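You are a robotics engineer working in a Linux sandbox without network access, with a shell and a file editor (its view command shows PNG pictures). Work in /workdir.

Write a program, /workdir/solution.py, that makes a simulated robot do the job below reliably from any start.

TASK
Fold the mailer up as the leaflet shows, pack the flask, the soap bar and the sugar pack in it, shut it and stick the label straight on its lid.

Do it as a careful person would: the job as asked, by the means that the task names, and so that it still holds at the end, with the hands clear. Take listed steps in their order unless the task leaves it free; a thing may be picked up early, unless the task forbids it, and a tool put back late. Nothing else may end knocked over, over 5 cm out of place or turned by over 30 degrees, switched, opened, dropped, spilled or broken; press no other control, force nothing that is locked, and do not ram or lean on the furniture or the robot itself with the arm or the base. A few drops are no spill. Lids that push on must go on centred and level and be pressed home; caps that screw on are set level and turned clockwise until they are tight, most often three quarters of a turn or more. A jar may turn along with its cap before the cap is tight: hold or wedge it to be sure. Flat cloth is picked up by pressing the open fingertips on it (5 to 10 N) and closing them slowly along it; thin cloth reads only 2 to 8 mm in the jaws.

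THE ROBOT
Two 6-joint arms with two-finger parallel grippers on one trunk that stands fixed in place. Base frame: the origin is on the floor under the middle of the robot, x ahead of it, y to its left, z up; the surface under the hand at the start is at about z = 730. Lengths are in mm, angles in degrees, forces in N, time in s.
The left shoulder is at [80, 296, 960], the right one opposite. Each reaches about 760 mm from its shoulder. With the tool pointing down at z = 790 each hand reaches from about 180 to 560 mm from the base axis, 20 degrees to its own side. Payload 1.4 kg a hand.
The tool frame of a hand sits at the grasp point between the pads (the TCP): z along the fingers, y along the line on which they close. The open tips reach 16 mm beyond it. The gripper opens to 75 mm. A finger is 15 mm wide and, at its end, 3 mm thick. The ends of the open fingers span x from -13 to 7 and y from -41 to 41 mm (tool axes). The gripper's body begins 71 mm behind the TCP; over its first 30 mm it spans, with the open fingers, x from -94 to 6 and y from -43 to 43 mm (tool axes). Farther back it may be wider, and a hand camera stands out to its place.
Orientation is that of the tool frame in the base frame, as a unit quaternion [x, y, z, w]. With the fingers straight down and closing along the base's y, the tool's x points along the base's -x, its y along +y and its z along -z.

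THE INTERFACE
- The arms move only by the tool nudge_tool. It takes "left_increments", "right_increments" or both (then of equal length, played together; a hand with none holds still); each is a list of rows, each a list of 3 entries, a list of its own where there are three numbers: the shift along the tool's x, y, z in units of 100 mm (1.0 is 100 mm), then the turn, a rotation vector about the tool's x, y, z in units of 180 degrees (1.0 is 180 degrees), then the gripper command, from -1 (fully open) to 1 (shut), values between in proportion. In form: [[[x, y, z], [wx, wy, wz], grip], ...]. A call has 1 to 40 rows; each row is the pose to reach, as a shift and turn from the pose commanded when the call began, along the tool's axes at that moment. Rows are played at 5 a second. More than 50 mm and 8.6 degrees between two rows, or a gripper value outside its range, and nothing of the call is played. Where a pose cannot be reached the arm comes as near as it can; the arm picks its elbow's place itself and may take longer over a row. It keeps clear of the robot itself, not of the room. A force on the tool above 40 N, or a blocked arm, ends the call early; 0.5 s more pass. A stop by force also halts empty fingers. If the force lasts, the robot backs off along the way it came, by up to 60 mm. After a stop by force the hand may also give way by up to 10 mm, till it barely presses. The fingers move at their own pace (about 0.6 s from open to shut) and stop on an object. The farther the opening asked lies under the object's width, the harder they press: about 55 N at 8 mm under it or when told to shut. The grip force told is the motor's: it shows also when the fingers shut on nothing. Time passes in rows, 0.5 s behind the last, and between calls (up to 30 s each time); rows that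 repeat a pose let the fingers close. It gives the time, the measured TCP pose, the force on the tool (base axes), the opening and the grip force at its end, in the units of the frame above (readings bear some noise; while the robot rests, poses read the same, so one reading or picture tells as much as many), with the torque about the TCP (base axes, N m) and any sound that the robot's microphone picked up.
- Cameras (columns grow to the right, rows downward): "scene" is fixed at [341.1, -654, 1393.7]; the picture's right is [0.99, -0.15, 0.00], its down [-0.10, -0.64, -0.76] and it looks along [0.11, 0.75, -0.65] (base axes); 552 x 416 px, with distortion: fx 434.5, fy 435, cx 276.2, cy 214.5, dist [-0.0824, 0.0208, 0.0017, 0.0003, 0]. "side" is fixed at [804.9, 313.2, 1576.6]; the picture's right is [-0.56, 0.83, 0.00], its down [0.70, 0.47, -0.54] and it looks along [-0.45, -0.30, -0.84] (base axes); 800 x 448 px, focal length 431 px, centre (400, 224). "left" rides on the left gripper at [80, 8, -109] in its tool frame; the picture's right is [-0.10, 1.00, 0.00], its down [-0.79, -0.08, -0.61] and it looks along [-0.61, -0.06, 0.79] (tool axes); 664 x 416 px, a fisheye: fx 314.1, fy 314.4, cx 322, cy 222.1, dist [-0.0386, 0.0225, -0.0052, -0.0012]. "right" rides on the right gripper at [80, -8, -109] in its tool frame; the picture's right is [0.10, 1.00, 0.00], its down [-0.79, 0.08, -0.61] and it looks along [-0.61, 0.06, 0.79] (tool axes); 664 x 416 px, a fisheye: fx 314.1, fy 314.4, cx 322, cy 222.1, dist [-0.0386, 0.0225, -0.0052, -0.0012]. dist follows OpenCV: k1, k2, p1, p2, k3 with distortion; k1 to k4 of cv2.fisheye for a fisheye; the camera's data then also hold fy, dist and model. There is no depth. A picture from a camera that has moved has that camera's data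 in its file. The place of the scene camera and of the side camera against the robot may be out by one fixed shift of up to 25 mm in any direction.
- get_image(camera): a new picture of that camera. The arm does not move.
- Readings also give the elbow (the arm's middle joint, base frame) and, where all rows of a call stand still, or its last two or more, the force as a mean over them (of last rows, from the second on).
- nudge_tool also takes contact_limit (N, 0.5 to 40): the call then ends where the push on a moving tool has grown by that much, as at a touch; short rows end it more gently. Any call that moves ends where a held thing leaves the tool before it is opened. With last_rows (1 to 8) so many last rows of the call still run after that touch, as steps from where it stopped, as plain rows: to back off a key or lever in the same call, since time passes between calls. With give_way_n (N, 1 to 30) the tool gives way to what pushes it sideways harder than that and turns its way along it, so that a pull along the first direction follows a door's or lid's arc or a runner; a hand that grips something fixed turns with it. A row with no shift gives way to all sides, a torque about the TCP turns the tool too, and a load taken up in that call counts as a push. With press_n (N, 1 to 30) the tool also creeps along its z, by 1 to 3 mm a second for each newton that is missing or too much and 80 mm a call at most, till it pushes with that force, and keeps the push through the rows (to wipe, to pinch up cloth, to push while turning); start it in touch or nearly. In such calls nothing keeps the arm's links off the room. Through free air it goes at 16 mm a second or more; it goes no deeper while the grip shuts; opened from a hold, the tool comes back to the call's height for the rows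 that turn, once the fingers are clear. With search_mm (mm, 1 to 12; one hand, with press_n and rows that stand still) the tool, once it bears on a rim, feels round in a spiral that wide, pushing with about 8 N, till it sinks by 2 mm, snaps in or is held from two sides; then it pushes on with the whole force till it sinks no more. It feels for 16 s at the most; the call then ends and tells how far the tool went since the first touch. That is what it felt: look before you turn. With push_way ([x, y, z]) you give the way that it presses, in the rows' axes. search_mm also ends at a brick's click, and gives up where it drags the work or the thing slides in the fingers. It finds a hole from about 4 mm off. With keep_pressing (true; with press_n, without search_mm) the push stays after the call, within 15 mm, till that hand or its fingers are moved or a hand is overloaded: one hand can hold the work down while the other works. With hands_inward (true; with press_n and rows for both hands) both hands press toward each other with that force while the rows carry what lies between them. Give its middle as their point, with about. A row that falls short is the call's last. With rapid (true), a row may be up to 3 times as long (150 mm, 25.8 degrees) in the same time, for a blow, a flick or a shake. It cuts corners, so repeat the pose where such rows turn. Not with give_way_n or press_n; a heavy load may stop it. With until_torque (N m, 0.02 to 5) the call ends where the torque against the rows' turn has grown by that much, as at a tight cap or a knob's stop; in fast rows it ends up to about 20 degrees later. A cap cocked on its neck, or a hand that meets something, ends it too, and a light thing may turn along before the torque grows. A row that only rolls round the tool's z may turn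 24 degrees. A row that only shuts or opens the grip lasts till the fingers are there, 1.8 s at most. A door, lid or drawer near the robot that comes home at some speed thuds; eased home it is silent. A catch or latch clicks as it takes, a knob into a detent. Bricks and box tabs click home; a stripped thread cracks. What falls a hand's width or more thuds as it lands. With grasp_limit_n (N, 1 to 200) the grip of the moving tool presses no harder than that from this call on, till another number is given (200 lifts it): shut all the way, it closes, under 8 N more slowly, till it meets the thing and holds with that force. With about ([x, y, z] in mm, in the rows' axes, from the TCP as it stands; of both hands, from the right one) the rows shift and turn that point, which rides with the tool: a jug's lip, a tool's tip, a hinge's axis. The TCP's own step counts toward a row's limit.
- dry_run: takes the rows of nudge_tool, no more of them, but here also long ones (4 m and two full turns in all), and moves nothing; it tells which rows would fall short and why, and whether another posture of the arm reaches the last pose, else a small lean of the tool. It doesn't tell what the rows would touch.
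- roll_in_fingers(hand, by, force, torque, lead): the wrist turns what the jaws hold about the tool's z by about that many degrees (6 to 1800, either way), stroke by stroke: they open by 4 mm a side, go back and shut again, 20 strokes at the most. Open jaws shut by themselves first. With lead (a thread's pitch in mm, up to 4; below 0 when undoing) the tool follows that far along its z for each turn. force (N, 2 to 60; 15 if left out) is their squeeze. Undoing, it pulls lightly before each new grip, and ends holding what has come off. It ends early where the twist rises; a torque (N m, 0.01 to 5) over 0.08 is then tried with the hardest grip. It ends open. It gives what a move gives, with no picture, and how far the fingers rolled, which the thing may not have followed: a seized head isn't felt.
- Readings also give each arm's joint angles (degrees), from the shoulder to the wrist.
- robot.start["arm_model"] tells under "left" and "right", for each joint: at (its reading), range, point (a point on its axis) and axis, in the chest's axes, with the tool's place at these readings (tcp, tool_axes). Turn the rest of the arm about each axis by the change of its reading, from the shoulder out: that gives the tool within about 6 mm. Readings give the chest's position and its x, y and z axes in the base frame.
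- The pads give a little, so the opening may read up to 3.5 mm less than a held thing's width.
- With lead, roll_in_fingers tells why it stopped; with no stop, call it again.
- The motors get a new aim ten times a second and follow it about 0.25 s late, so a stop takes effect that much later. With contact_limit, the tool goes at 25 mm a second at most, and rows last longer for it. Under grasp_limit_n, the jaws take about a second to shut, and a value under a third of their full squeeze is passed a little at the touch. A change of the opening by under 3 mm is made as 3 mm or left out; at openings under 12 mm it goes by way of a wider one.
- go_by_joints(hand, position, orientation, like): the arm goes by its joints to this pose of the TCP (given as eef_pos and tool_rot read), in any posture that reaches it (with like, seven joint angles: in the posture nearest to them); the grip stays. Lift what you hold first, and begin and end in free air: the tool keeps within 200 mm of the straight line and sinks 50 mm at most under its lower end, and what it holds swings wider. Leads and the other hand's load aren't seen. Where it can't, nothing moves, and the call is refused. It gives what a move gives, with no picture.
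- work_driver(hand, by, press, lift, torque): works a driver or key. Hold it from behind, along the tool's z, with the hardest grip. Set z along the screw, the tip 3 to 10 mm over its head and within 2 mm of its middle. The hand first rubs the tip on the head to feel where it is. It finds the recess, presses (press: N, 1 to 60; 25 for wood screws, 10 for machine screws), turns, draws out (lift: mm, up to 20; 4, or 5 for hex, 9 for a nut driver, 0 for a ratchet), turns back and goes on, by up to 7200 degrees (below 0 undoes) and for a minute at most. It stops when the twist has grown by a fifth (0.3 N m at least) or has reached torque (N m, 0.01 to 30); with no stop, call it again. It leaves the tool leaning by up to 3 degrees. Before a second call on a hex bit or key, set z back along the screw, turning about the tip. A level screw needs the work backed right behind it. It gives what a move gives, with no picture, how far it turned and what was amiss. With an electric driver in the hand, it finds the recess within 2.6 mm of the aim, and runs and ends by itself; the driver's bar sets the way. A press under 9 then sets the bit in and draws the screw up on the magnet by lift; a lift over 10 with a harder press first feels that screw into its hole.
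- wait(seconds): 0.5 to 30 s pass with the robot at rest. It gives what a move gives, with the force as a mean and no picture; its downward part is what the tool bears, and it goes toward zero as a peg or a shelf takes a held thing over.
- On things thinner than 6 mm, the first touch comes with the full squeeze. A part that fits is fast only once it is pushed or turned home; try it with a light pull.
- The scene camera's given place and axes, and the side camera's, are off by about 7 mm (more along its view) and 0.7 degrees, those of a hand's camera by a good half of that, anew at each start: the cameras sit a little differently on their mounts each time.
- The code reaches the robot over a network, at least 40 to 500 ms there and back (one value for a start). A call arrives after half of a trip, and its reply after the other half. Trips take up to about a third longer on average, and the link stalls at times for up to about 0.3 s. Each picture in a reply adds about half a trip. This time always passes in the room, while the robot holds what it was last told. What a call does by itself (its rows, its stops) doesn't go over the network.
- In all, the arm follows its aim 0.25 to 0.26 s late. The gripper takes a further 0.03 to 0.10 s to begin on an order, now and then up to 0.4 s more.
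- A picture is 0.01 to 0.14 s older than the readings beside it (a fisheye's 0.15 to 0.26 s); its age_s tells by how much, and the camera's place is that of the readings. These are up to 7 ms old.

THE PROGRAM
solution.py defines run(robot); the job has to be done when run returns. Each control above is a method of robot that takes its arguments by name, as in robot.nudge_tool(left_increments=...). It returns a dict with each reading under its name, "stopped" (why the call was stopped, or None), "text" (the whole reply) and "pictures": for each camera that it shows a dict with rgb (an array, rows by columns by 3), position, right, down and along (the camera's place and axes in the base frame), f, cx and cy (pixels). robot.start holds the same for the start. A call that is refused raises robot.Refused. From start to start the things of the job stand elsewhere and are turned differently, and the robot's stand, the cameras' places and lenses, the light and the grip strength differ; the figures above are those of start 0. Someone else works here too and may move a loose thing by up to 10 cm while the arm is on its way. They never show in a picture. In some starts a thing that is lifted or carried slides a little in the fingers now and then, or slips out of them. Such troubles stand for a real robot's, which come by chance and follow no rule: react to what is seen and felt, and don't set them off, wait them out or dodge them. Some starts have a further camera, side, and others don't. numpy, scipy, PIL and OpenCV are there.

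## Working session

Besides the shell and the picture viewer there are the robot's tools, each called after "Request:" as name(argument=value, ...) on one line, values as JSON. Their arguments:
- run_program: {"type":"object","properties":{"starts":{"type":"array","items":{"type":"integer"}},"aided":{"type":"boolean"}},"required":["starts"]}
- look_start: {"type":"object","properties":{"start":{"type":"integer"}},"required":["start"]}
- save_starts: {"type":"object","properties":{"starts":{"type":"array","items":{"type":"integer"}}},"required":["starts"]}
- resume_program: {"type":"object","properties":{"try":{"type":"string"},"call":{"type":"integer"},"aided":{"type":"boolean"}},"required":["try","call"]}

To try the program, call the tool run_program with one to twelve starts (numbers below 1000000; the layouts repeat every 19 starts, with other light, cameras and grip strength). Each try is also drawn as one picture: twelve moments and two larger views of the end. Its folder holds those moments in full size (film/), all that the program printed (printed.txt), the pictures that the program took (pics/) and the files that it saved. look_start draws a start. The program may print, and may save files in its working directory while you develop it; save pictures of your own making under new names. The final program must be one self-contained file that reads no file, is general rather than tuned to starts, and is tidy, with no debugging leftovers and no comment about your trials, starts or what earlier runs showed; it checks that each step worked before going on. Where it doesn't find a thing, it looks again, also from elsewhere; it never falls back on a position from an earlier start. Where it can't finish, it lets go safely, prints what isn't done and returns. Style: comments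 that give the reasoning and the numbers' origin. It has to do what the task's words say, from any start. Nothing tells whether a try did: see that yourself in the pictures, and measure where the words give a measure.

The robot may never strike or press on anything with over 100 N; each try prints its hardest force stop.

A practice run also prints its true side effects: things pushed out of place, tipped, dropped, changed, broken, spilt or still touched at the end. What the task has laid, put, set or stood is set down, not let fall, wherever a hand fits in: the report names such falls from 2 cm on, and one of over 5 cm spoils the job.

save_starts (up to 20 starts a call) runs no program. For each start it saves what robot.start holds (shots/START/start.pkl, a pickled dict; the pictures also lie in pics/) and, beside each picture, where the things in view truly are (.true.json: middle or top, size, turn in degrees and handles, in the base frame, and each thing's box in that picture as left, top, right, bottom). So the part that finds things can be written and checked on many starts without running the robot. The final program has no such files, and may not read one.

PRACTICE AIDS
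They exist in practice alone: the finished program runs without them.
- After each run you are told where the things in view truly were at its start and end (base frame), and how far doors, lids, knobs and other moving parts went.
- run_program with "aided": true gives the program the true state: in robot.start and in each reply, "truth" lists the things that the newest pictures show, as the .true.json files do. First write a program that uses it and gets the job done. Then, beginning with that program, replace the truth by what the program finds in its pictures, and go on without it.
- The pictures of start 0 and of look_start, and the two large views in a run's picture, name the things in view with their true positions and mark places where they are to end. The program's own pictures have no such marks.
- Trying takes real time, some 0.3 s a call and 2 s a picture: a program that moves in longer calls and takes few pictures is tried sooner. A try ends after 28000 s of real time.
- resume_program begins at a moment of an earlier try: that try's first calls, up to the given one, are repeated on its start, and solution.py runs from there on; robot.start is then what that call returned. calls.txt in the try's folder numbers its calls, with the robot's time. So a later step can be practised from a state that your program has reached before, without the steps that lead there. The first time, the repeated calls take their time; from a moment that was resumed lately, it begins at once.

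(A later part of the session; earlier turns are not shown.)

```bash
cd /workdir && tools/ov.sh 88 2>&1 | head -80; wc -l src/*.py
```

```text
== 088_start3 last [832] DONE 20 stick_label 2s
[488] heard click, click']
[530] heard click, click']
[712] T shutting the l: the mailer cannot be made out
== 088_start8 last [775] DONE 17 fold_left_wing 4s
[576] heard click, click']
[619] heard click, click']
[822] T shutting the l: the lid panel stands at 76 degrees, not 85 or more
[862] T shutting the l: the lid panel stands at 56 degrees, not 85 or more
[914] T shutting the l: the right hand has no hold on the card
[914] GIVEN UP 18
== 088_start19 last [784] DONE 20 stick_label 2s
[475] heard click, click']
[522] heard click, click']
== 088_start20 last [746] DONE 20 stick_label 2s
[442] heard click, click']
[486] heard click, click']
== 088_start23 last [840] DONE 20 stick_label 2s
[456] heard click, click']
[504] heard click, click']
[688] T folding the le: the left hand cannot reach that far (joints [  -1.   66.   43.   90.   17. -101.])
== 088_start30 last [1048] DONE 20 stick_label 2s
[374] T creasing the l: no hand can get at the left front ear
[430] T creasing the l: the left hand was stopped in row 9 (left hand): the force on the tool passed its limit at 52 N (the readin
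[639] heard click, click']
[679] T rolling the ri: the right inner wall has not come down
[742] heard click, click']
== 088_start32 last [880] DONE 20 stick_label 2s
[520] heard click, click']
[582] heard click, click']
[791] T laying the lab: the label is no longer where it was
== 088_start37 last [546] DONE 11 fold_body 15s
[538] heard click, click']
[810] T rolling the ri: the tabs of the right side do not click home
    if r.get('time', 0) > globals().get('CAP', 1e9): raise RuntimeError('time cap')
RuntimeError: time cap
== 088_start44 last [775] DONE 20 stick_label 2s
[316] T creasing the l: no hand can get at the left front ear
[477] heard click, click']
[523] heard click, click']
== 088_start48 last [812] DONE 20 stick_label 2s
[431] heard click, click']
[473] heard click, click']
[571] T packing the fl: the left hand was stopped in row 8 (left hand): the held thing left the tool
== 088_start52 last [784] DONE 20 stick_label 2s
[462] heard click, click']
[512] heard click, click']
== 088_start55 last [899] DONE 20 stick_label 2s
[467] heard click, click']
[529] heard click, click']
[589] T packing the fl: the left hand was stopped in row 7 (left hand): the held thing left the tool
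[767] T shutting the l: the mailer cannot be made out
   122 src/arm.py
   102 src/base.py
   335 src/bot.py
    67 src/cam.py
    70 src/dev.py
   123 src/find.py
   571 src/fold.py
   329 src/job.py
   119 src/model.py
   388 src/pack.py
   118 src/shape.py
   250 src/track.py
  2594 total
```

```bash
cd /workdir; cat src/job.py
```

```text
# ---------------------------------------------------------------- the job

def descend(cost, starts):
    """Go downhill on a grid from the best of the starts; returns the cost and the point that is reached.
    cost(point, limit) need not count beyond the limit."""
    best, least, tried = None, np.inf, set()

    def improves(point):
        nonlocal best, least
        value = least if point in tried else cost(point, least)
        tried.add(point)
        if value >= least:
            return False
        best, least = point, value
        return True

    for start in starts:
        improves(start)
    ways = sorted(np.array(list(np.ndindex(3, 3, 3))) - 1, key=np.linalg.norm)
    for size in (4, 2, 1):
        # Steps along one axis come first; slanting ones only where much is still amiss.
        while any(improves(tuple(best + size * way)) for way in ways if np.abs(way).sum() == 1 or least > 0.7):
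            pass
    return least, best


class Job(Packer):
    """The stages of the job. Each first brings the mailer to a site, then does what is still to do, and checks it."""

    def lacks(self, crease, least):
        return self.tracker.angles[crease] < least

    def require(self, crease, least):
        self.check(not self.lacks(crease, least), f'the {crease} panel stands at {self.tracker.angles[crease]:.0f} degrees, not {least} or more')

    def find_things(self):
        self.survey(list(LOOKS))
        self.aside = max(self.aside, *[abs(self.things[name].T[1, 3]) + 70 for name in ITEMS])
        self.find_leaflet()
        self.locate('label')

    def raise_panel(self, site, name, least, peak):
        if self.lacks(name, least):
            self.shift(site)
            self.fold_flat(name, least, peak)

    def raise_first_ear(self):
        """Till an ear stands there is no hold to move the blank by, so the one comes first that lies better."""
        def ease(name):
            return self.best(self.prise_options(name), lambda *option: self.rate_prise(name, 178, card, *option))[1]

        self.clear_way([self.tracker.M])
        card = self.card()
        self.fold_flat(max([side + ' back ear' for side in HANDS], key=ease), 90, 178)

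    def straighten_front(self, site):
        self.shift(site)
        self.set_front()
        self.require('front', 76)

    def crease_end(self, site, side):
        self.shift(site)
        holder = self.hold_front([other(side)], [72])
        for _ in range(2):
            if self.lacks(side + ' front ear', 85):
                self.fold_front_ear(side)
        self.require(side + ' front ear', 80)
        if self.lacks(side + ' outer', 15):
            self.raise_side(side)
        self.require(side + ' outer', 15)
        for _ in range(2):
            if self.lacks(side + ' top', 30):
                self.break_top(side)
        self.require(side + ' top', 30)
        self.let_go(holder)

    def fold_body(self, site):
        """Raise the back wall, which does not stand by itself, and roll the left side over the ears."""
        if self.lacks('left outer', 75):
            self.clear_way([site])
            # While the lid lies flat, the leaflet may keep the blank short of its site.
            self.shift(max((pose([-back, 0, 0]) @ site for back in range(0, 100, 5)), key=lambda M: min(self.clearance(M), 8)))
            self.park('left')
            self.raise_back('left', site)
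            self.require('back', 78)
        if self.clicks < 2:
            self.hold_back_ear('right')
            self.close_side('left', 2)
            self.let_go('right', 30, 40, 50)
            self.look('right', moved=4, changed={'right outer': 18, 'right inner': 25}, spread=5)

    def fold_right_side(self, site):
        if self.clicks < 4:
            self.shift(site)
            self.hold_side('left')
            self.close_side('right', 4)
            self.let_go('left', 30)
        for hand in HANDS:
            self.park(hand)
        self.look('scene', moved=3, changed={'lid': 0}, spread=2)

    def load(self, site, name):
        if name in self.things:
            self.shift(site)
            self.pack(name)

    def fold_flaps(self, site):
        self.shift(site)
        if self.lacks('tuck', 55) or self.lacks('right wing', 88):
            self.hold_lid('left')
            if self.lacks('tuck', 35):
                self.turn_tuck('right')
            if self.lacks('tuck', 55):
                self.fold_tuck('right')
            if self.lacks('right wing', 88):
                self.fold_wing('right')
            self.let_go('left', 35, 85)
        self.require('tuck', 55)
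        self.require('right wing', 88)

    def fold_left_wing(self, site):
        if self.lacks('left wing', 88):
            self.shift(site)
            self.hold_front(['right'], [45, 60])
            self.go('right', self.here('right'), push=-6 * UP)
            self.fold_wing('left')
            self.let_go('right')
        self.require('left wing', 88)

    def close(self, site):
        if self.lacks('lid', 85):
            self.shift(site)
            self.park('right')
            self.shut('left')
        self.require('lid', 85)
        self.tracker.fix(self.tracker.loose)
        self.choose_label_grip()        # the shut box cannot be shifted, so its site has to suit the label too

    def put_label_on(self):
        if not self.held:
            self.take_label()
        _, hand, grip = self.held
        self.lay_label(hand, grip)
        self.find_label(hand)

    def stick_label(self):
        hand = nearer(self.tracker.M)
        self.press_label(self.find_label(hand))
        askew = wrap(2 * yaw(inv(self.find_label(hand)) @ self.tracker.M)) / 2      # its two ends look much alike
        self.check(abs(askew) < 10, f'the label lies {askew:.0f} degrees askew')

    # ------------------------------------------------------------ choosing the site

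    def best_site(self, stage, *args):
        """The mailer's pose at which a stage has room, found by rehearsing it. Moving it or an item costs a little too."""
        def site(step):
            return pose(M[:3, 3] + [10 * step[0], 10 * step[1], 0], rot('z', yaw(M) + 3 * step[2]))

        def cost(step, limit):
            area = self.work_area([site(step)])
            items = sum(np.clip(1 - self.things[name].distance(area).min() / 35, 0, 0.3) for name in ITEMS if name in self.things)
            rehearsal = Rehearsal(self, limit)
            rehearsal.want = 0.4 * items + 0.1 * any(step) + 0.012 * np.linalg.norm(step) + (site(step)[1, 3] / 250) ** 4
            with contextlib.suppress(Outdone):
                getattr(rehearsal, stage)(site(step), *args)
            return rehearsal.want

        def seeds(turn):
            return [tuple(np.rint([(x - M[0, 3]) / 10, (y - M[1, 3]) / 10, wrap(turn - yaw(M)) / 3]).astype(int))
                    for x in (360, 330, 300) for y in (0, M[1, 3], 90, -90)]

        # The arms work best square to the mailer, with its middle about 360 mm ahead. On a crowded table the search begins anew.
        M, found = self.tracker.M, []
        for starts in (seeds(-90) + [(0, 0, 0)], seeds(-90), seeds(-62), seeds(-118)):
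            found.append(descend(cost, starts))
            if min(found)[0] < 2:
                break
        return site(min(found)[1])

    # ------------------------------------------------------------ from stage to stage

    def withdraw(self):
        """Set down a carried item, let go of the card and take both hands away."""
        for hand, arm in self.arms.items():
            if arm.adrift:
                self.anchor(hand)
            if len(arm.load):
                self.put_back()
            if self.spare(self.posture(hand), card=self.card()) < 0:
                with contextlib.suppress(Failure):
                    self.let_go(hand, min(arm.width + 28, 75), 80)
        for hand in HANDS:
            self.park(hand)

    def review(self):
        """After a mishap, look at the mailer from both sides. Till a side is locked, the back wall sinks when it is let go."""
        sunk = {'back': 38, **side_angles('left', SPRUNG)} if self.clicks < 2 and not self.lacks('back', 45) else None
        for hand, otherwise in zip(HANDS, (sunk, None)):
            self.peer(hand, self.tracker.M[:3, 3], 300, (30, 45))
            self.look(hand, 'scene', moved=15, changed=self.tracker.loose, spread=5, otherwise=otherwise)

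    def perform(self, stage, *args):
        if stage in AT_A_SITE:
            args = self.best_site(stage, *args), *args
        getattr(self, stage)(*args)

    def attempt(self, what, stage, *args):
        """Do a stage; after a failure get clear, look again and take it up anew. Tells whether it is done."""
        for again in range(4):
            self.margin = Job.margin + 10 * again
            try:
                if again:
                    self.withdraw()
                    if self.things:
                        self.review()
                self.perform(stage, *args)
                return True
            except (Failure, self.robot.Refused) as trouble:
                print(f'Trouble with {what}: {trouble}')
        return False


class Outdone(Exception):
    """A better site is known than the one that is being rehearsed."""


class Rehearsal(Job):
    """Goes through a stage on the model alone, and adds up how short of room its steps are."""

    def __init__(self, job, limit):
        self.arms, self.tracker, self.clicks = copy.deepcopy((job.arms, job.tracker, job.clicks))
        self.things = {name: thing for name, thing in job.things.items() if name not in ITEMS}
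        self.hands = {name: nearer(thing.T) for name, thing in job.things.items()}
        self.want, self.limit = 0, limit

    def note(self, score):
        self.want += max(0.55 - score, 0) ** 2 + 6 * max(-0.1 - score, 0)
        if self.want > self.limit:
            raise Outdone

    def choose(self, options, rating, what, least=None):
        option, score = self.best(options, rating)
        self.note(score)
        return option

    def go(self, hand, *path, opening=None, push=None, point=TIP, **_):
        arm = self.arms[hand]
        arm.goal = arm.q = arm.solve(path[-1], 1)
        arm.told = arm.goal if push is None else arm.goal + arm.give(arm.goal, push, point)
        if opening is not None:
            arm.opening = arm.width = np.ravel(opening)[-1]
        self.note(0.45 + min(self.spare(self.posture(hand), touching=True) / 15, arm.leeway(arm.goal) / 10))

    def travel(self, hand, T, opening=None):
        self.go(hand, T, opening=opening)

    def creep(self, hand, T, back):
        self.go(hand, T)

    def look(self, *names, changed=None, **_):
        self.tracker.loosen(0, changed or {})

    def check(self, condition, trouble):
        pass

    def dwell(self):
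        pass

    def clear_way(self, sites):
        pass

    def sweep(self, site):
        return [site]

    def shift(self, site):
        self.note(self.clearance(site) / 6 - 0.8)
        super().shift(site)
        self.tracker.put(site)

    def press_tabs(self, side, forces, clicks):
        self.go(side, self.here(side), push=-0.85 * max(forces) * UP)

    def draw_down(self, side, Y):
        pass

    def press_home(self, side, X, clicks):
        super().press_home(side, X, clicks)
        self.clicks = clicks

    def fold_flat(self, name, least, peak):
        for rest in (0, least - 12):
            self.look(changed={name: rest})
            self.prise(name, peak)

    def load(self, site, name):
        self.shift(site)
        self.choose(self.GRIPS, lambda *grip: self.rate_berth(self.hands[name], name, *grip), name)


STAGES = (('finding the mailer', 'find_mailer'),
          ('finding the goods and the label', 'find_things'),
          ('creasing a back ear', 'raise_first_ear'),
          *[(f'creasing the {side} back ear', 'raise_panel', side + ' back ear', 90, 178) for side in HANDS],
          *[(f'creasing the {side} inner wall', 'raise_panel', side + ' inner', 60, 118) for side in HANDS],
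          ('raising the front wall', 'raise_panel', 'front', 70, 150),
          ('setting the front wall upright', 'straighten_front'),
          *[(f'creasing the {side} end', 'crease_end', side) for side in HANDS],
          ('raising the back wall and rolling the left side', 'fold_body'),
          ('rolling the right side', 'fold_right_side'),
          *[(f'packing the {name}', 'load', name) for name in ITEMS],
          ('folding the tuck flap and the right wing', 'fold_flaps'),
          ('folding the left wing', 'fold_left_wing'),
          ('shutting the lid', 'close'),
          ('laying the label on the lid', 'put_label_on'),
          ('pressing the label down', 'stick_label'))
AT_A_SITE = ('raise_panel', 'straighten_front', 'crease_end', 'fold_body', 'fold_right_side', 'load', 'fold_flaps', 'fold_left_wing', 'close')


def run(robot):
    job, stages = Job(robot), list(STAGES)
    while stages and job.attempt(*stages[0]):
        del stages[0]
    try:
        job.withdraw()
    except (Failure, robot.Refused) as trouble:
        print(f'The hands may not be clear: {trouble}')
    print('Not done: ' + '; '.join(what for what, *_ in stages) if stages else 'Done.')
```

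```bash
cd /workdir && cat src/pack.py
```

```text
# ---------------------------------------------------------------- goods and label

def nearer(T):
    """The hand on the side of this pose."""
    return HANDS[int(T[1, 3] < 0)]


def near(A, B, length, angle):
    return bool(np.all(np.less(gap(A, B), (length, angle))))


class Packer(Folder):
    """The steps that find and move things."""
    margin = 22         # mm between the card and the items on the table
    aside = 430         # mm to either side within which the table is sure to bear an item
    held = None         # the thing that is being carried, the hand and its grip
    lifted = None       # the item that was picked up last
    missed = np.eye(4)  # where a thing was last looked for in vain

    # Poses of the left hand (the right one's mirror them) from which it looks over the table: x, y, height, pitch.
    # The second set is for what the first has not shown.
    OVERVIEWS = (((290, 330, 215, -12), (430, 300, 220, 5)), ((330, 180, 240, 0), (340, 450, 230, -5), (480, 400, 200, 15)))

    def survey(self, names):
        """Find these things, wherever they are on the table."""
        x, y = self.tracker.M[:2, 3]
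        pictures = [self.picture('scene')]
        for views in self.OVERVIEWS:
            for hand, s in zip(HANDS, (1, -1)):
                for ahead, aside, height, pitch in views:
                    T = pose([ahead, s * aside + y / 2, TABLE + height], upright(180, pitch))
                    if self.rate(hand, [(T, 75)], cards=[self.card()]) > 0:
                        self.travel(hand, T, 75)
                        pictures.append(self.picture(hand))
                self.park(hand)
            found = {name: find_anywhere(pictures, name, [(x + 130, y + 330), (x + 130, y - 330)]) for name in names}
            self.things.update({name: Block(T, BOUNDS[name]) for name, (score, T) in found.items() if score > 0.6})
            names = [name for name, (score, _) in found.items() if score <= 0.6]
            if not names:
                return
        raise Failure(f'the {names[0]} is not to be seen')

    def find_leaflet(self):
        """The leaflet stands close behind the blank and leans back by 35 degrees. If neither hand sees it there, it is not in the way."""
        guess = pose(self.tracker.M[:3, 3] + [370, 0, 0], rot('z', -90))
        for hand in (nearer(guess), other(nearer(guess))):
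            picture = self.peer(hand, guess[:3, 3], slants=(50, 58))
            score, T = match(picture, LEAFLET_FOOT, guess, 160, 3, np.arange(-30, 30.1, 2))
            self.park(hand)
            if score > 0.3:
                self.things['leaflet'] = Block(T @ pose(R=rot('x', 55)), ((-250, 0, -150), (250, 325, 0)))
                return

    def peer(self, hand, point, height=210, slants=(10, 30, 45)):
        """A picture of this point from so far above."""
        def place(slant, bearing):
            eye = point + height * (UP + np.tan(np.radians(slant)) * rot('z', bearing)[:, 0])
            # Pitched so, the camera sees the point between the fingertips and the picture's edge.
            return pose(eye, upright(bearing, slant - 20)) @ pose([-80, 0, 109])

        def rating(*option):
            T = place(*option)
            return min(self.rate(hand, [(T, 75)]), self.spare(self.posture(hand, T, 75), card=card) / 15)

        card = self.card()
        option = self.choose([(slant, bearing) for slant in slants for bearing in (180, 140, 220, 100, 260)], rating, 'a view')
        self.park(other(hand))
        with contextlib.suppress(Stopped):      # a view from a little short of the place will do
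            self.travel(hand, place(*option), None if self.held and self.held[1] == hand else 75)
        return self.picture(hand)

    def locate(self, name):
        """Have a close look at a thing, which may have been moved by 100 mm. Glare can hide it from one view,
        so each look is from elsewhere; after two in vain the whole table is searched."""
        for k, slants in enumerate(((10, 30, 45), (35, 45), (20, 30, 45), (45, 35), (0, 20, 40))):
            thing = self.things[name]
            picture = self.peer(nearer(thing.T), thing.T[:3, 3], slants=slants)
            score, T = find(picture, LOOKS[name], thing.T, 130)
            if score > (0.35 if near(T, thing.T, 12, 8) else 0.55):
                moved, thing.T = gap(thing.T, T)[0], square_up(picture, T) if name == 'label' else T
                if moved < 30:
                    return
            elif k % 2:
                self.survey([name])
        raise Failure(f'the {name} cannot be made out')

    def verify(self, hand, name):
        """Make sure that a thing is still there, now that the hand has come to it. If it was missed
        at this very place before and has been found there again, it is the hand's shadow that hides it."""
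        thing, missed = self.things[name], self.missed
        score, T = match(self.picture(hand), LOOKS[name], thing.T, 30, 2, np.arange(-16, 16.1, 4))
        if score < 0.2 or not near(T, thing.T, 14, 10):
            self.missed = thing.T
            self.check(near(missed, thing.T, 8, 6), f'the {name} is no longer where it was')

    # ------------------------------------------------------------ sliding

    def slide(self, name, goal):
        """Press two fingertips on an item and draw it to the goal. They hold twice as well as the table (friction 0.7 against 0.35)."""
        def place(bearing, pitch, t):
            return between(T, goal, t) @ pose([-3, 0, 0], upright(bearing, pitch)) @ pose([-5 * np.sign(pitch), 0, -16])

        def rating(hand, *touch):
            keys = [(place(*touch, t), opening, TIP) for t in (0, 1)] + [(pose(50 * UP) @ place(*touch, t), opening) for t in (0, 1)]
            return self.rate(hand, keys, cards=[card] * 4, but=[name])

        T, card, opening, force = self.things[name].T, self.card(), 24, 6
        hand, *touch = self.choose([(hand, bearing, pitch) for pitch in (0, 25, 45, -20) for hand in (nearer(T), other(nearer(T)))
                                    for bearing in range(-90, 270, 45)], rating, f'the {name}')
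        self.park(other(hand))
        self.travel(hand, pose(50 * UP) @ place(*touch, 0), opening)
        self.verify(hand, name)
        self.creep(hand, place(*touch, 0), 36 * UP)
        self.go(hand, place(*touch, 0), push=-force * UP)
        way = unit(place(*touch, 1)[:3, 3] - place(*touch, 0)[:3, 3])
        self.go(hand, *[place(*touch, t) for t in (0.25, 0.5, 0.75, 1)], speed=8, push=force * (0.3 * way - UP))
        self.go(hand, place(*touch, 1))
        self.go(hand, pose(50 * UP) @ place(*touch, 1))

    def sweep(self, site):
        """The mailer's poses on its way to the site: straight, or round a corner if the feeder is in the way."""
        M = self.tracker.M
        shift = site[:3, 3] - M[:3, 3]
        ways = [[between(A, B, t) for A, B in ((M, corner), (corner, site)) for t in (0.5, 1)]
                for corner in (between(M, site, 0.5), pose(shift * [0, 1, 0]) @ M, pose(shift) @ M, pose(-shift) @ site)]
        return self.best(ways, lambda *way: min(map(self.clearance, way[:-1])) / 4)[0]

    def shift(self, site):
        """Draw the mailer to the site by a panel that stands."""
        self.clear_way(self.sweep(site))
        if not near(self.tracker.M, site, 7, 2.5):
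            move = site @ inv(self.tracker.M)
            hand = self.hold_front(HANDS, (30, 65), move) if self.tracker.angles['front'] > 66 else self.hold_ear(move)
            self.go(hand, *[M @ inv(self.tracker.M) @ self.here(hand) for M in self.sweep(site)], speed=8)
            self.tracker.put(site)
            self.let_go(hand)
            self.look(hand, 'scene', moved=8)

    def work_area(self, sites):
        """The card's points as the mailer passes these poses. While its sides are open, the hands need the whole flat blank's room."""
        angles = self.tracker.angles if self.tracker.angles['left outer'] > 80 else {}
        return np.vstack([card_points(M, angles) for M in sites])

    def clear_way(self, sites):
        """Slide aside the items that lie where the mailer is to go."""
        self.clear(self.work_area(sites), ITEMS)

    def clear(self, area, names):
        for name in 3 * names:
            if name in self.things and self.things[name].distance(area).min() < self.margin:
                self.locate(name)
                if self.things[name].distance(area).min() < self.margin:
                    self.set_aside(name, area, names)

    def set_aside(self, name, area, movable, suits=lambda goal: 1):
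        """Slide an item, by the shortest free way, to a place that lies off this area and suits.
        Where there is none, the other movable items make room first."""
        thing, card, tree = self.things[name], self.card(), cKDTree(area)
        movable = tuple(one for one in movable if one != name)

        def room(T, but):
            points = apply(T, thing.skin())
            return min(card.query(points, distance_upper_bound=60)[0].min(),
                       *[one.distance(points).min() for key, one in self.things.items() if key not in (name, *but)])

        def rating(goal, but=()):
            score = (tree.query(apply(goal, thing.skin()), distance_upper_bound=90)[0].min() - self.margin - 6) / 15
            if score > 0:
                score = min(score, (room(goal, but) - 12) / 8)
            if score < 0 or min(room(T, but) for T in way(goal)) < min(room(thing.T, but) - 2, 8):
                return -1
            return min(score, suits(goal))

        def way(goal):
            return [between(thing.T, goal, t) for t in np.linspace(0.1, 1, 10)]

        x, y = thing.T[:2, 3]
        goals = [pose(thing.T[:3, 3] + length * rot('z', heading)[:, 0], rot('z', turn) @ thing.T[:3, :3])
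                 for length in range(30, 260, 25) for turn in (0, 35, -35, 70, -70) for heading in range(0, 360, 20)]
        goals = [(T,) for T in goals if min(x - 5, 290) < T[0, 3] < 570 and 130 < T[1, 3] * np.sign(y) < self.aside]      # within reach
        (goal,), score = self.best(goals, rating)
        if score < 0:
            goal, = self.choose(goals, lambda T: rating(T, movable), f'a free place for the {name}')
            self.clear(np.vstack([area] + [apply(T, thing.skin()) for T in way(goal)[2:]]), movable)
        self.slide(name, goal)
        thing.T = goal
        self.locate(name)

    # ------------------------------------------------------------ packing

    # Where each item goes in the box (X, Y), and how far it leans as it is set down: the fingers
    # thicken by 20 degrees towards the hand and would else meet the side walls.
    BERTHS = {'soap bar': (54, 10, -15), 'sugar pack': (-53, 10, 15), 'flask': (0, 5, 0)}
    # From which end the hand comes, and how far it is pitched to keep its body off the standing lid.
    GRIPS = ((1, 33), (-1, 33), (1, 40), (-1, 40))

    @staticmethod
    def grip(way, pitch):
        """The hand's pose in an item's frame, with the jaws across its width."""
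        return pose([0, 0, -9], upright(90 + 90 * way, pitch)) @ pose([0, 0, -11])

    def berth(self, name, way, pitch):
        (X, Y, lean), (_, half, height) = self.BERTHS[name], np.abs(BOUNDS[name][0])
        item = pose([X, Y, CARD + abs(sin(lean)) * half], rot('y', lean) @ rot('z', 90 * way)) @ pose(height * UP)
        return self.tracker.M @ item @ self.grip(way, pitch)

    def rate_grip(self, name, T, card, *grip):
        T = T @ self.grip(*grip)
        return min(self.rate(nearer(T), [(T, 70), (pose(60 * UP) @ T, 70)], cards=[card] * 2, but=[name]),
                   card.query(apply(T, both(ROUGH_FINGER, 70)), distance_upper_bound=30)[0].min() / 10 - 1)

    def rate_berth(self, hand, name, *grip):
        return self.rate(hand, [(self.berth(name, *grip), 50)], but=ITEMS)

    def take(self, name):
        """Pick an item up, after sliding it to a better place if need be."""
        def ease(T):
            return max(self.rate_grip(name, T, card, *grip) for grip in self.GRIPS) - 0.15

        card = self.card()
        self.locate(name)
        for _ in range(3):
            if ease(self.things[name].T) < 0:
                self.set_aside(name, self.work_area([self.tracker.M]), ITEMS, ease)
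        thing = self.things[name]
        hand = nearer(thing.T)
        grip = self.choose(self.GRIPS, lambda *grip: min(self.rate_grip(name, thing.T, card, *grip), self.rate_berth(hand, name, *grip)),
                           f'the {name}')
        arm, T = self.arms[hand], thing.T @ self.grip(*grip)
        self.travel(hand, pose(60 * UP) @ T, 70)
        self.verify(hand, name)
        self.creep(hand, T, 40 * UP)
        self.go(hand, T, opening=0, grasp_limit_n=10, hold=8)       # gentle enough for a light carton
        self.check(abs(arm.width - 2 * thing.high[1]) < 5, f'the {name} is not properly in the jaws')
        arm.load, self.held, self.lifted = apply(inv(self.grip(*grip)), thing.skin()), (name, hand, grip), name
        self.go(hand, pose(50 * UP) @ T, speed=10)

    def unload(self):
        self.held = None
        for arm in self.arms.values():
            arm.load = np.zeros((0, 3))

    def put_back(self):
        """Set the item that is being carried down where it was taken, unless it has slipped out."""
        name, hand, grip = self.held
        if self.arms[hand].width > 35 and self.arms[hand].squeeze > 3:
            T = self.things[name].T @ self.grip(*grip)
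            self.travel(hand, pose(50 * UP) @ T)
            self.go(hand, T, speed=8)
            self.unload()
            self.let_go(hand, 70)
        self.unload()

    def lies_in_box(self, hand, name):
        middle = self.tracker.M @ pose([0, 0, CARD - BOUNDS[name][0][2]])
        for slants in ((15, 25, 35), (30, 40)):
            score, T = find(self.peer(hand, middle[:3, 3], 240, slants), LOOKS[name], middle, 90, CARD_COLOUR)
            if score > 0.4 and np.all(np.abs(apply(inv(middle), T[:3, 3])[:2]) < (82, 42)):
                return True
        return False

    def pack(self, name):
        """Put an item into the box. One that has slipped out of the jaws may have landed there."""
        hand = nearer(self.things[name].T)
        if self.lifted != name or not self.lies_in_box(hand, name):
            self.take(name)
            self.set_in(*self.held)
            self.check(self.lies_in_box(hand, name), f'the {name} does not lie in the box')
        del self.things[name]

    def set_in(self, name, hand, grip):
        arm, X = self.arms[hand], self.BERTHS[name][0]

        def above(Y, share=1.0):
            return share * self.tracker.M[:3, :3] @ [-X / 3, Y, 85]

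        self.approach(hand, lambda: pose(above(-5)) @ self.berth(name, *grip))
        T = self.berth(name, *grip)
        self.creep(hand, T, above(-5, 0.6))
        self.check(arm.width > 35, f'the {name} has slipped out of the jaws')
        self.unload()
        self.go(hand, T, push=-2 * UP)
        T = pose(6 * self.tracker.M[:3, 1]) @ T
        self.go(hand, T, speed=3)
        self.go(hand, T, opening=arm.width + 7, hold=4)
        self.go(hand, pose(above(-25)) @ T, speed=12)
        self.look(hand, moved=4)

    # ------------------------------------------------------------ the label

    LABEL_SPOT = np.array([12, 1, 64.0])        # the leaflet has it a little right of the lid's middle
    # The camera's side, and the hand's lean to the front and pitch. The more it leans, the less the label is bent.
    LABEL_GRIPS = [(bearing, lean, pitch) for lean in (50, 42, 35, 28, 23) for bearing, pitch in ((0, 0), (180, 0), (180, -30), (180, -44))]

    @staticmethod
    def lower_tip(grip, opening):
        bearing, _, pitch = grip
        return np.array([5 * np.sign(pitch), cos(bearing) * opening / 2, 16])

    def peeling_path(self, grip):
        """The hand's poses and openings. The lower fingertip gets under the half of the label that stands out from the feeder, and
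        lifts it about the peel bar (at Y = -2) into the pads' plane. Jaws that closed on it as it lies would wring it off the bar."""
        bearing, lean, pitch = grip
        L, R, wide = self.things['label'].T, rot('x', lean) @ upright(bearing, pitch), 28 / sin(lean)
        steps = (-35, -20, wide), (-15, -20, wide), (-15, -2, 20), (-8, 5.5, 0)
        return [(L @ pose([0, Y, Z], R) @ pose(-self.lower_tip(grip, opening)), opening) for Y, Z, opening in steps]

    def laying_pose(self, grip, Y, Z, opening=0, lean=45):
        """The lower fingertip this far from where it holds the laid label."""
        bearing, _, pitch = grip
        R = rot('x', min(lean, 45 - abs(pitch) / 4)) @ upright(bearing, pitch)
        return self.at(self.LABEL_SPOT + [0, Y - 12, Z], R, self.lower_tip(grip, opening))

    def pinning_pose(self, grip, opening):
        """The hand leaning back a little, so that the upper fingertip stands on the laid label."""
        return self.laying_pose(grip, 22 - opening * cos(8), opening * sin(8), opening, -8)

    def choose_label_grip(self):
        def rating(*grip):
            keys = self.peeling_path(grip)
            keys += [(pose(60 * UP) @ T, opening) for T, opening in keys[::3]]
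            keys += [(self.laying_pose(grip, 7, 70), 0), (self.laying_pose(grip, 0, 3, 22), 22),
                     (self.pinning_pose(grip, 22), 22), (self.pinning_pose(grip, 56), 56)]
            return self.rate(nearer(self.things['label'].T), keys, cards=[card] * len(keys), but=['label'])

        card = self.card()
        return self.choose(self.LABEL_GRIPS, rating, 'the label')

    def take_label(self):
        """Pinch the label's free edge and peel it off the feeder."""
        self.locate('label')
        L, grip = self.things['label'].T, self.choose_label_grip()
        hand, (path, openings) = nearer(L), zip(*self.peeling_path(grip))
        self.travel(hand, pose(60 * UP) @ path[0], openings[0])
        self.verify(hand, 'label')
        self.creep(hand, path[0], 30 * UP)
        self.go(hand, *path, opening=openings, speed=3, grasp_limit_n=200, hold=4)
        self.go(hand, pose(28 * UP - 18 * L[:3, 1]) @ path[-1], speed=4)
        self.held = 'label', hand, grip
        self.go(hand, pose(60 * UP) @ path[-1])

    def lay_label(self, hand, grip):
        """Let the far edge touch first and lower the label on to the lid. It sticks to the lower finger,
        so the upper one pins it down while the jaws open."""
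        self.approach(hand, lambda: self.laying_pose(grip, 7, 70))
        self.creep(hand, self.laying_pose(grip, 7, 22), 30 * UP)
        self.go(hand, self.laying_pose(grip, 2, 12), self.laying_pose(grip, 0, 3), speed=4)
        self.unload()
        for opening in (0, 22):
            self.go(hand, self.laying_pose(grip, 0, 3, opening), opening=[opening], push=-2.5 * UP, speed=4, hold=4)
        self.go(hand, self.laying_pose(grip, 0, 4, 22, 20), self.pinning_pose(grip, 22), speed=6)
        for opening in (22, 56):
            self.go(hand, self.pinning_pose(grip, opening), opening=[opening], push=-7 * UP, speed=4, hold=4)
        self.go(hand, self.here(hand))
        self.go(hand, self.laying_pose(grip, -34, 30, 56, 15), speed=8)

    def find_label(self, hand):
        """The label's pose on the lid."""
        for slants in ((10, 30, 45), (35, 45)):
            picture = self.peer(hand, apply(self.tracker.M, self.LABEL_SPOT), 190, slants)
            self.look(hand)
            score, T = find(picture, LOOKS['label'][1:], self.tracker.M @ pose(self.LABEL_SPOT), 60, CARD_COLOUR)
            if score > 0.5:
                return square_up(picture, T)
        raise Failure('the label is not to be seen on the lid')

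    def press_label(self, L):
        """Press the label down all over, a fingertip's width at a time. Rubbing would drag the box along."""
        spots = [(X * way, Y) for Y, way in ((0, 1), (-16, -1), (16, 1)) for X in (0, 17, 34, -17, -34)]

        def place(bearing, pitch, spot):
            return L @ pose([*spot, 0], upright(bearing, pitch)) @ pose([-5 * np.sign(pitch), 0, -16])

        def rating(hand, *touch):
            corners = [place(*touch, (X, Y)) for X in (-34, 34) for Y in (-16, 16)]
            return self.rate(hand, [(T, 0, TIP) for T in corners] + [(pose(30 * UP) @ T, 0) for T in corners])

        hand, *touch = self.choose([(hand, bearing, pitch) for pitch in (0, 20, 40) for hand in (nearer(L), other(nearer(L)))
                                    for bearing in (-90, 0, 180, 90)], rating, 'the laid label')
        self.park(other(hand))
        self.travel(hand, pose(30 * UP) @ place(*touch, spots[0]), 0)
        for spot in spots:
            T = place(*touch, spot)
            self.go(hand, pose(15 * UP) @ T, T, speed=8)
            self.go(hand, T, push=-7 * UP)
            self.go(hand, T, pose(15 * UP) @ T, speed=5)
```

```bash
cd /workdir && python3 tools/lg.py 88:8 690 915 2>&1 | cut -c1-230 | grep -v "^ *[0-9]* *dry" | head -150
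```

```text
[698] find flas 0.66 [2 -2 -0]
[698] DONE 15 load 3s
[698] site 381 109 -84 c0.1
[698] lid 168 40 1 0.3
[705] tuck flap 55 1
[717] look r 116  tu~46  M381,111,731 -85 fw=89 tf=45
[717] tuck 50 -140 1 1
[719] look r 91 off[2 -5 -1]  
[727] look r 76  tu~64 li~0  M382,111,731 -85 tf=67
[727] right wing 175 200 1 0.7
[739] look r 106 off[7 -4 -0] rw~96 li~0  M380,109,731 -86 riw=98 rlw=96 row=90 rwt=82
[741] DONE 16 fold_flaps 3s
[741] site 377 85 -83 c0.0
[741] front wall right 65 34 0.9
[744] look r 127 off[4 -6 -0]  
[753] front wall right 60 34 0.6
[760] left wing 180 -18 1 0.5
[762] look l 138 off[2 -1 0]  M372,92,731 -83
[772] look l 145  lw~96 li~0  M371,93,731 -83 bw=91 llw=96
[775] DONE 17 fold_left_wing 4s
[775] site 363 64 -90 c0.0
[775] front wall right 65 34 0.7
[788] lid 20 1
[819] ODD ['stopped in row 5 (left hand): the held thing left the tool; the comman']
[822] look ls 229  li~77 tu~99 WRONG li76/31 tu96/82 M337,68,731 -88 l=31 tf=82
[822] Trouble with shutting the lid: the lid panel stands at 76 degrees, not 85 or more
[831] look ls 359  li~76 tu~96 lw~96 rw~94 WRONG li77/31 tu95/82 
[836] look rs 146  li~77 tu~95 lw~96 rw~94 WRONG tu87/82 
[836] site 337 68 -88 c0.6
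[837] lid 20 1
[839] look l 90   
[862] look ls 365  li~91 tu~88  M351,67,731 -86 fw=91 l=54 tf=66
[862] Trouble with shutting the lid: the lid panel stands at 56 degrees, not 85 or more
[867] look ls 419  li~56 tu~66 lw~98 rw~96  
[872] look rs 166  li~57 tu~65 lw~98 rw~96  
[872] site 352 66 -86 c0.0
[873] lid 20 1
[898] look ls 351  li~91 tu~88  M339,63,731 -82
[898] Trouble with shutting the lid: the lid panel stands at 56 degrees, not 85 or more
[903] look ls 414  li~56 tu~66 lw~98 rw~96  
[908] look rs 173  li~57 tu~66 lw~98 rw~96  
[908] site 360 52 -83 c0.4
[908] front wall right 65 18 -0.1
[910] look r 55 off[-3 -3 0] WRONG li57/64 tu66/79 M346,64,731 -79 l=64 tf=79
[914] Trouble with shutting the lid: the right hand has no hold on the card
[914] GIVEN UP 18
[914] MARK end
```

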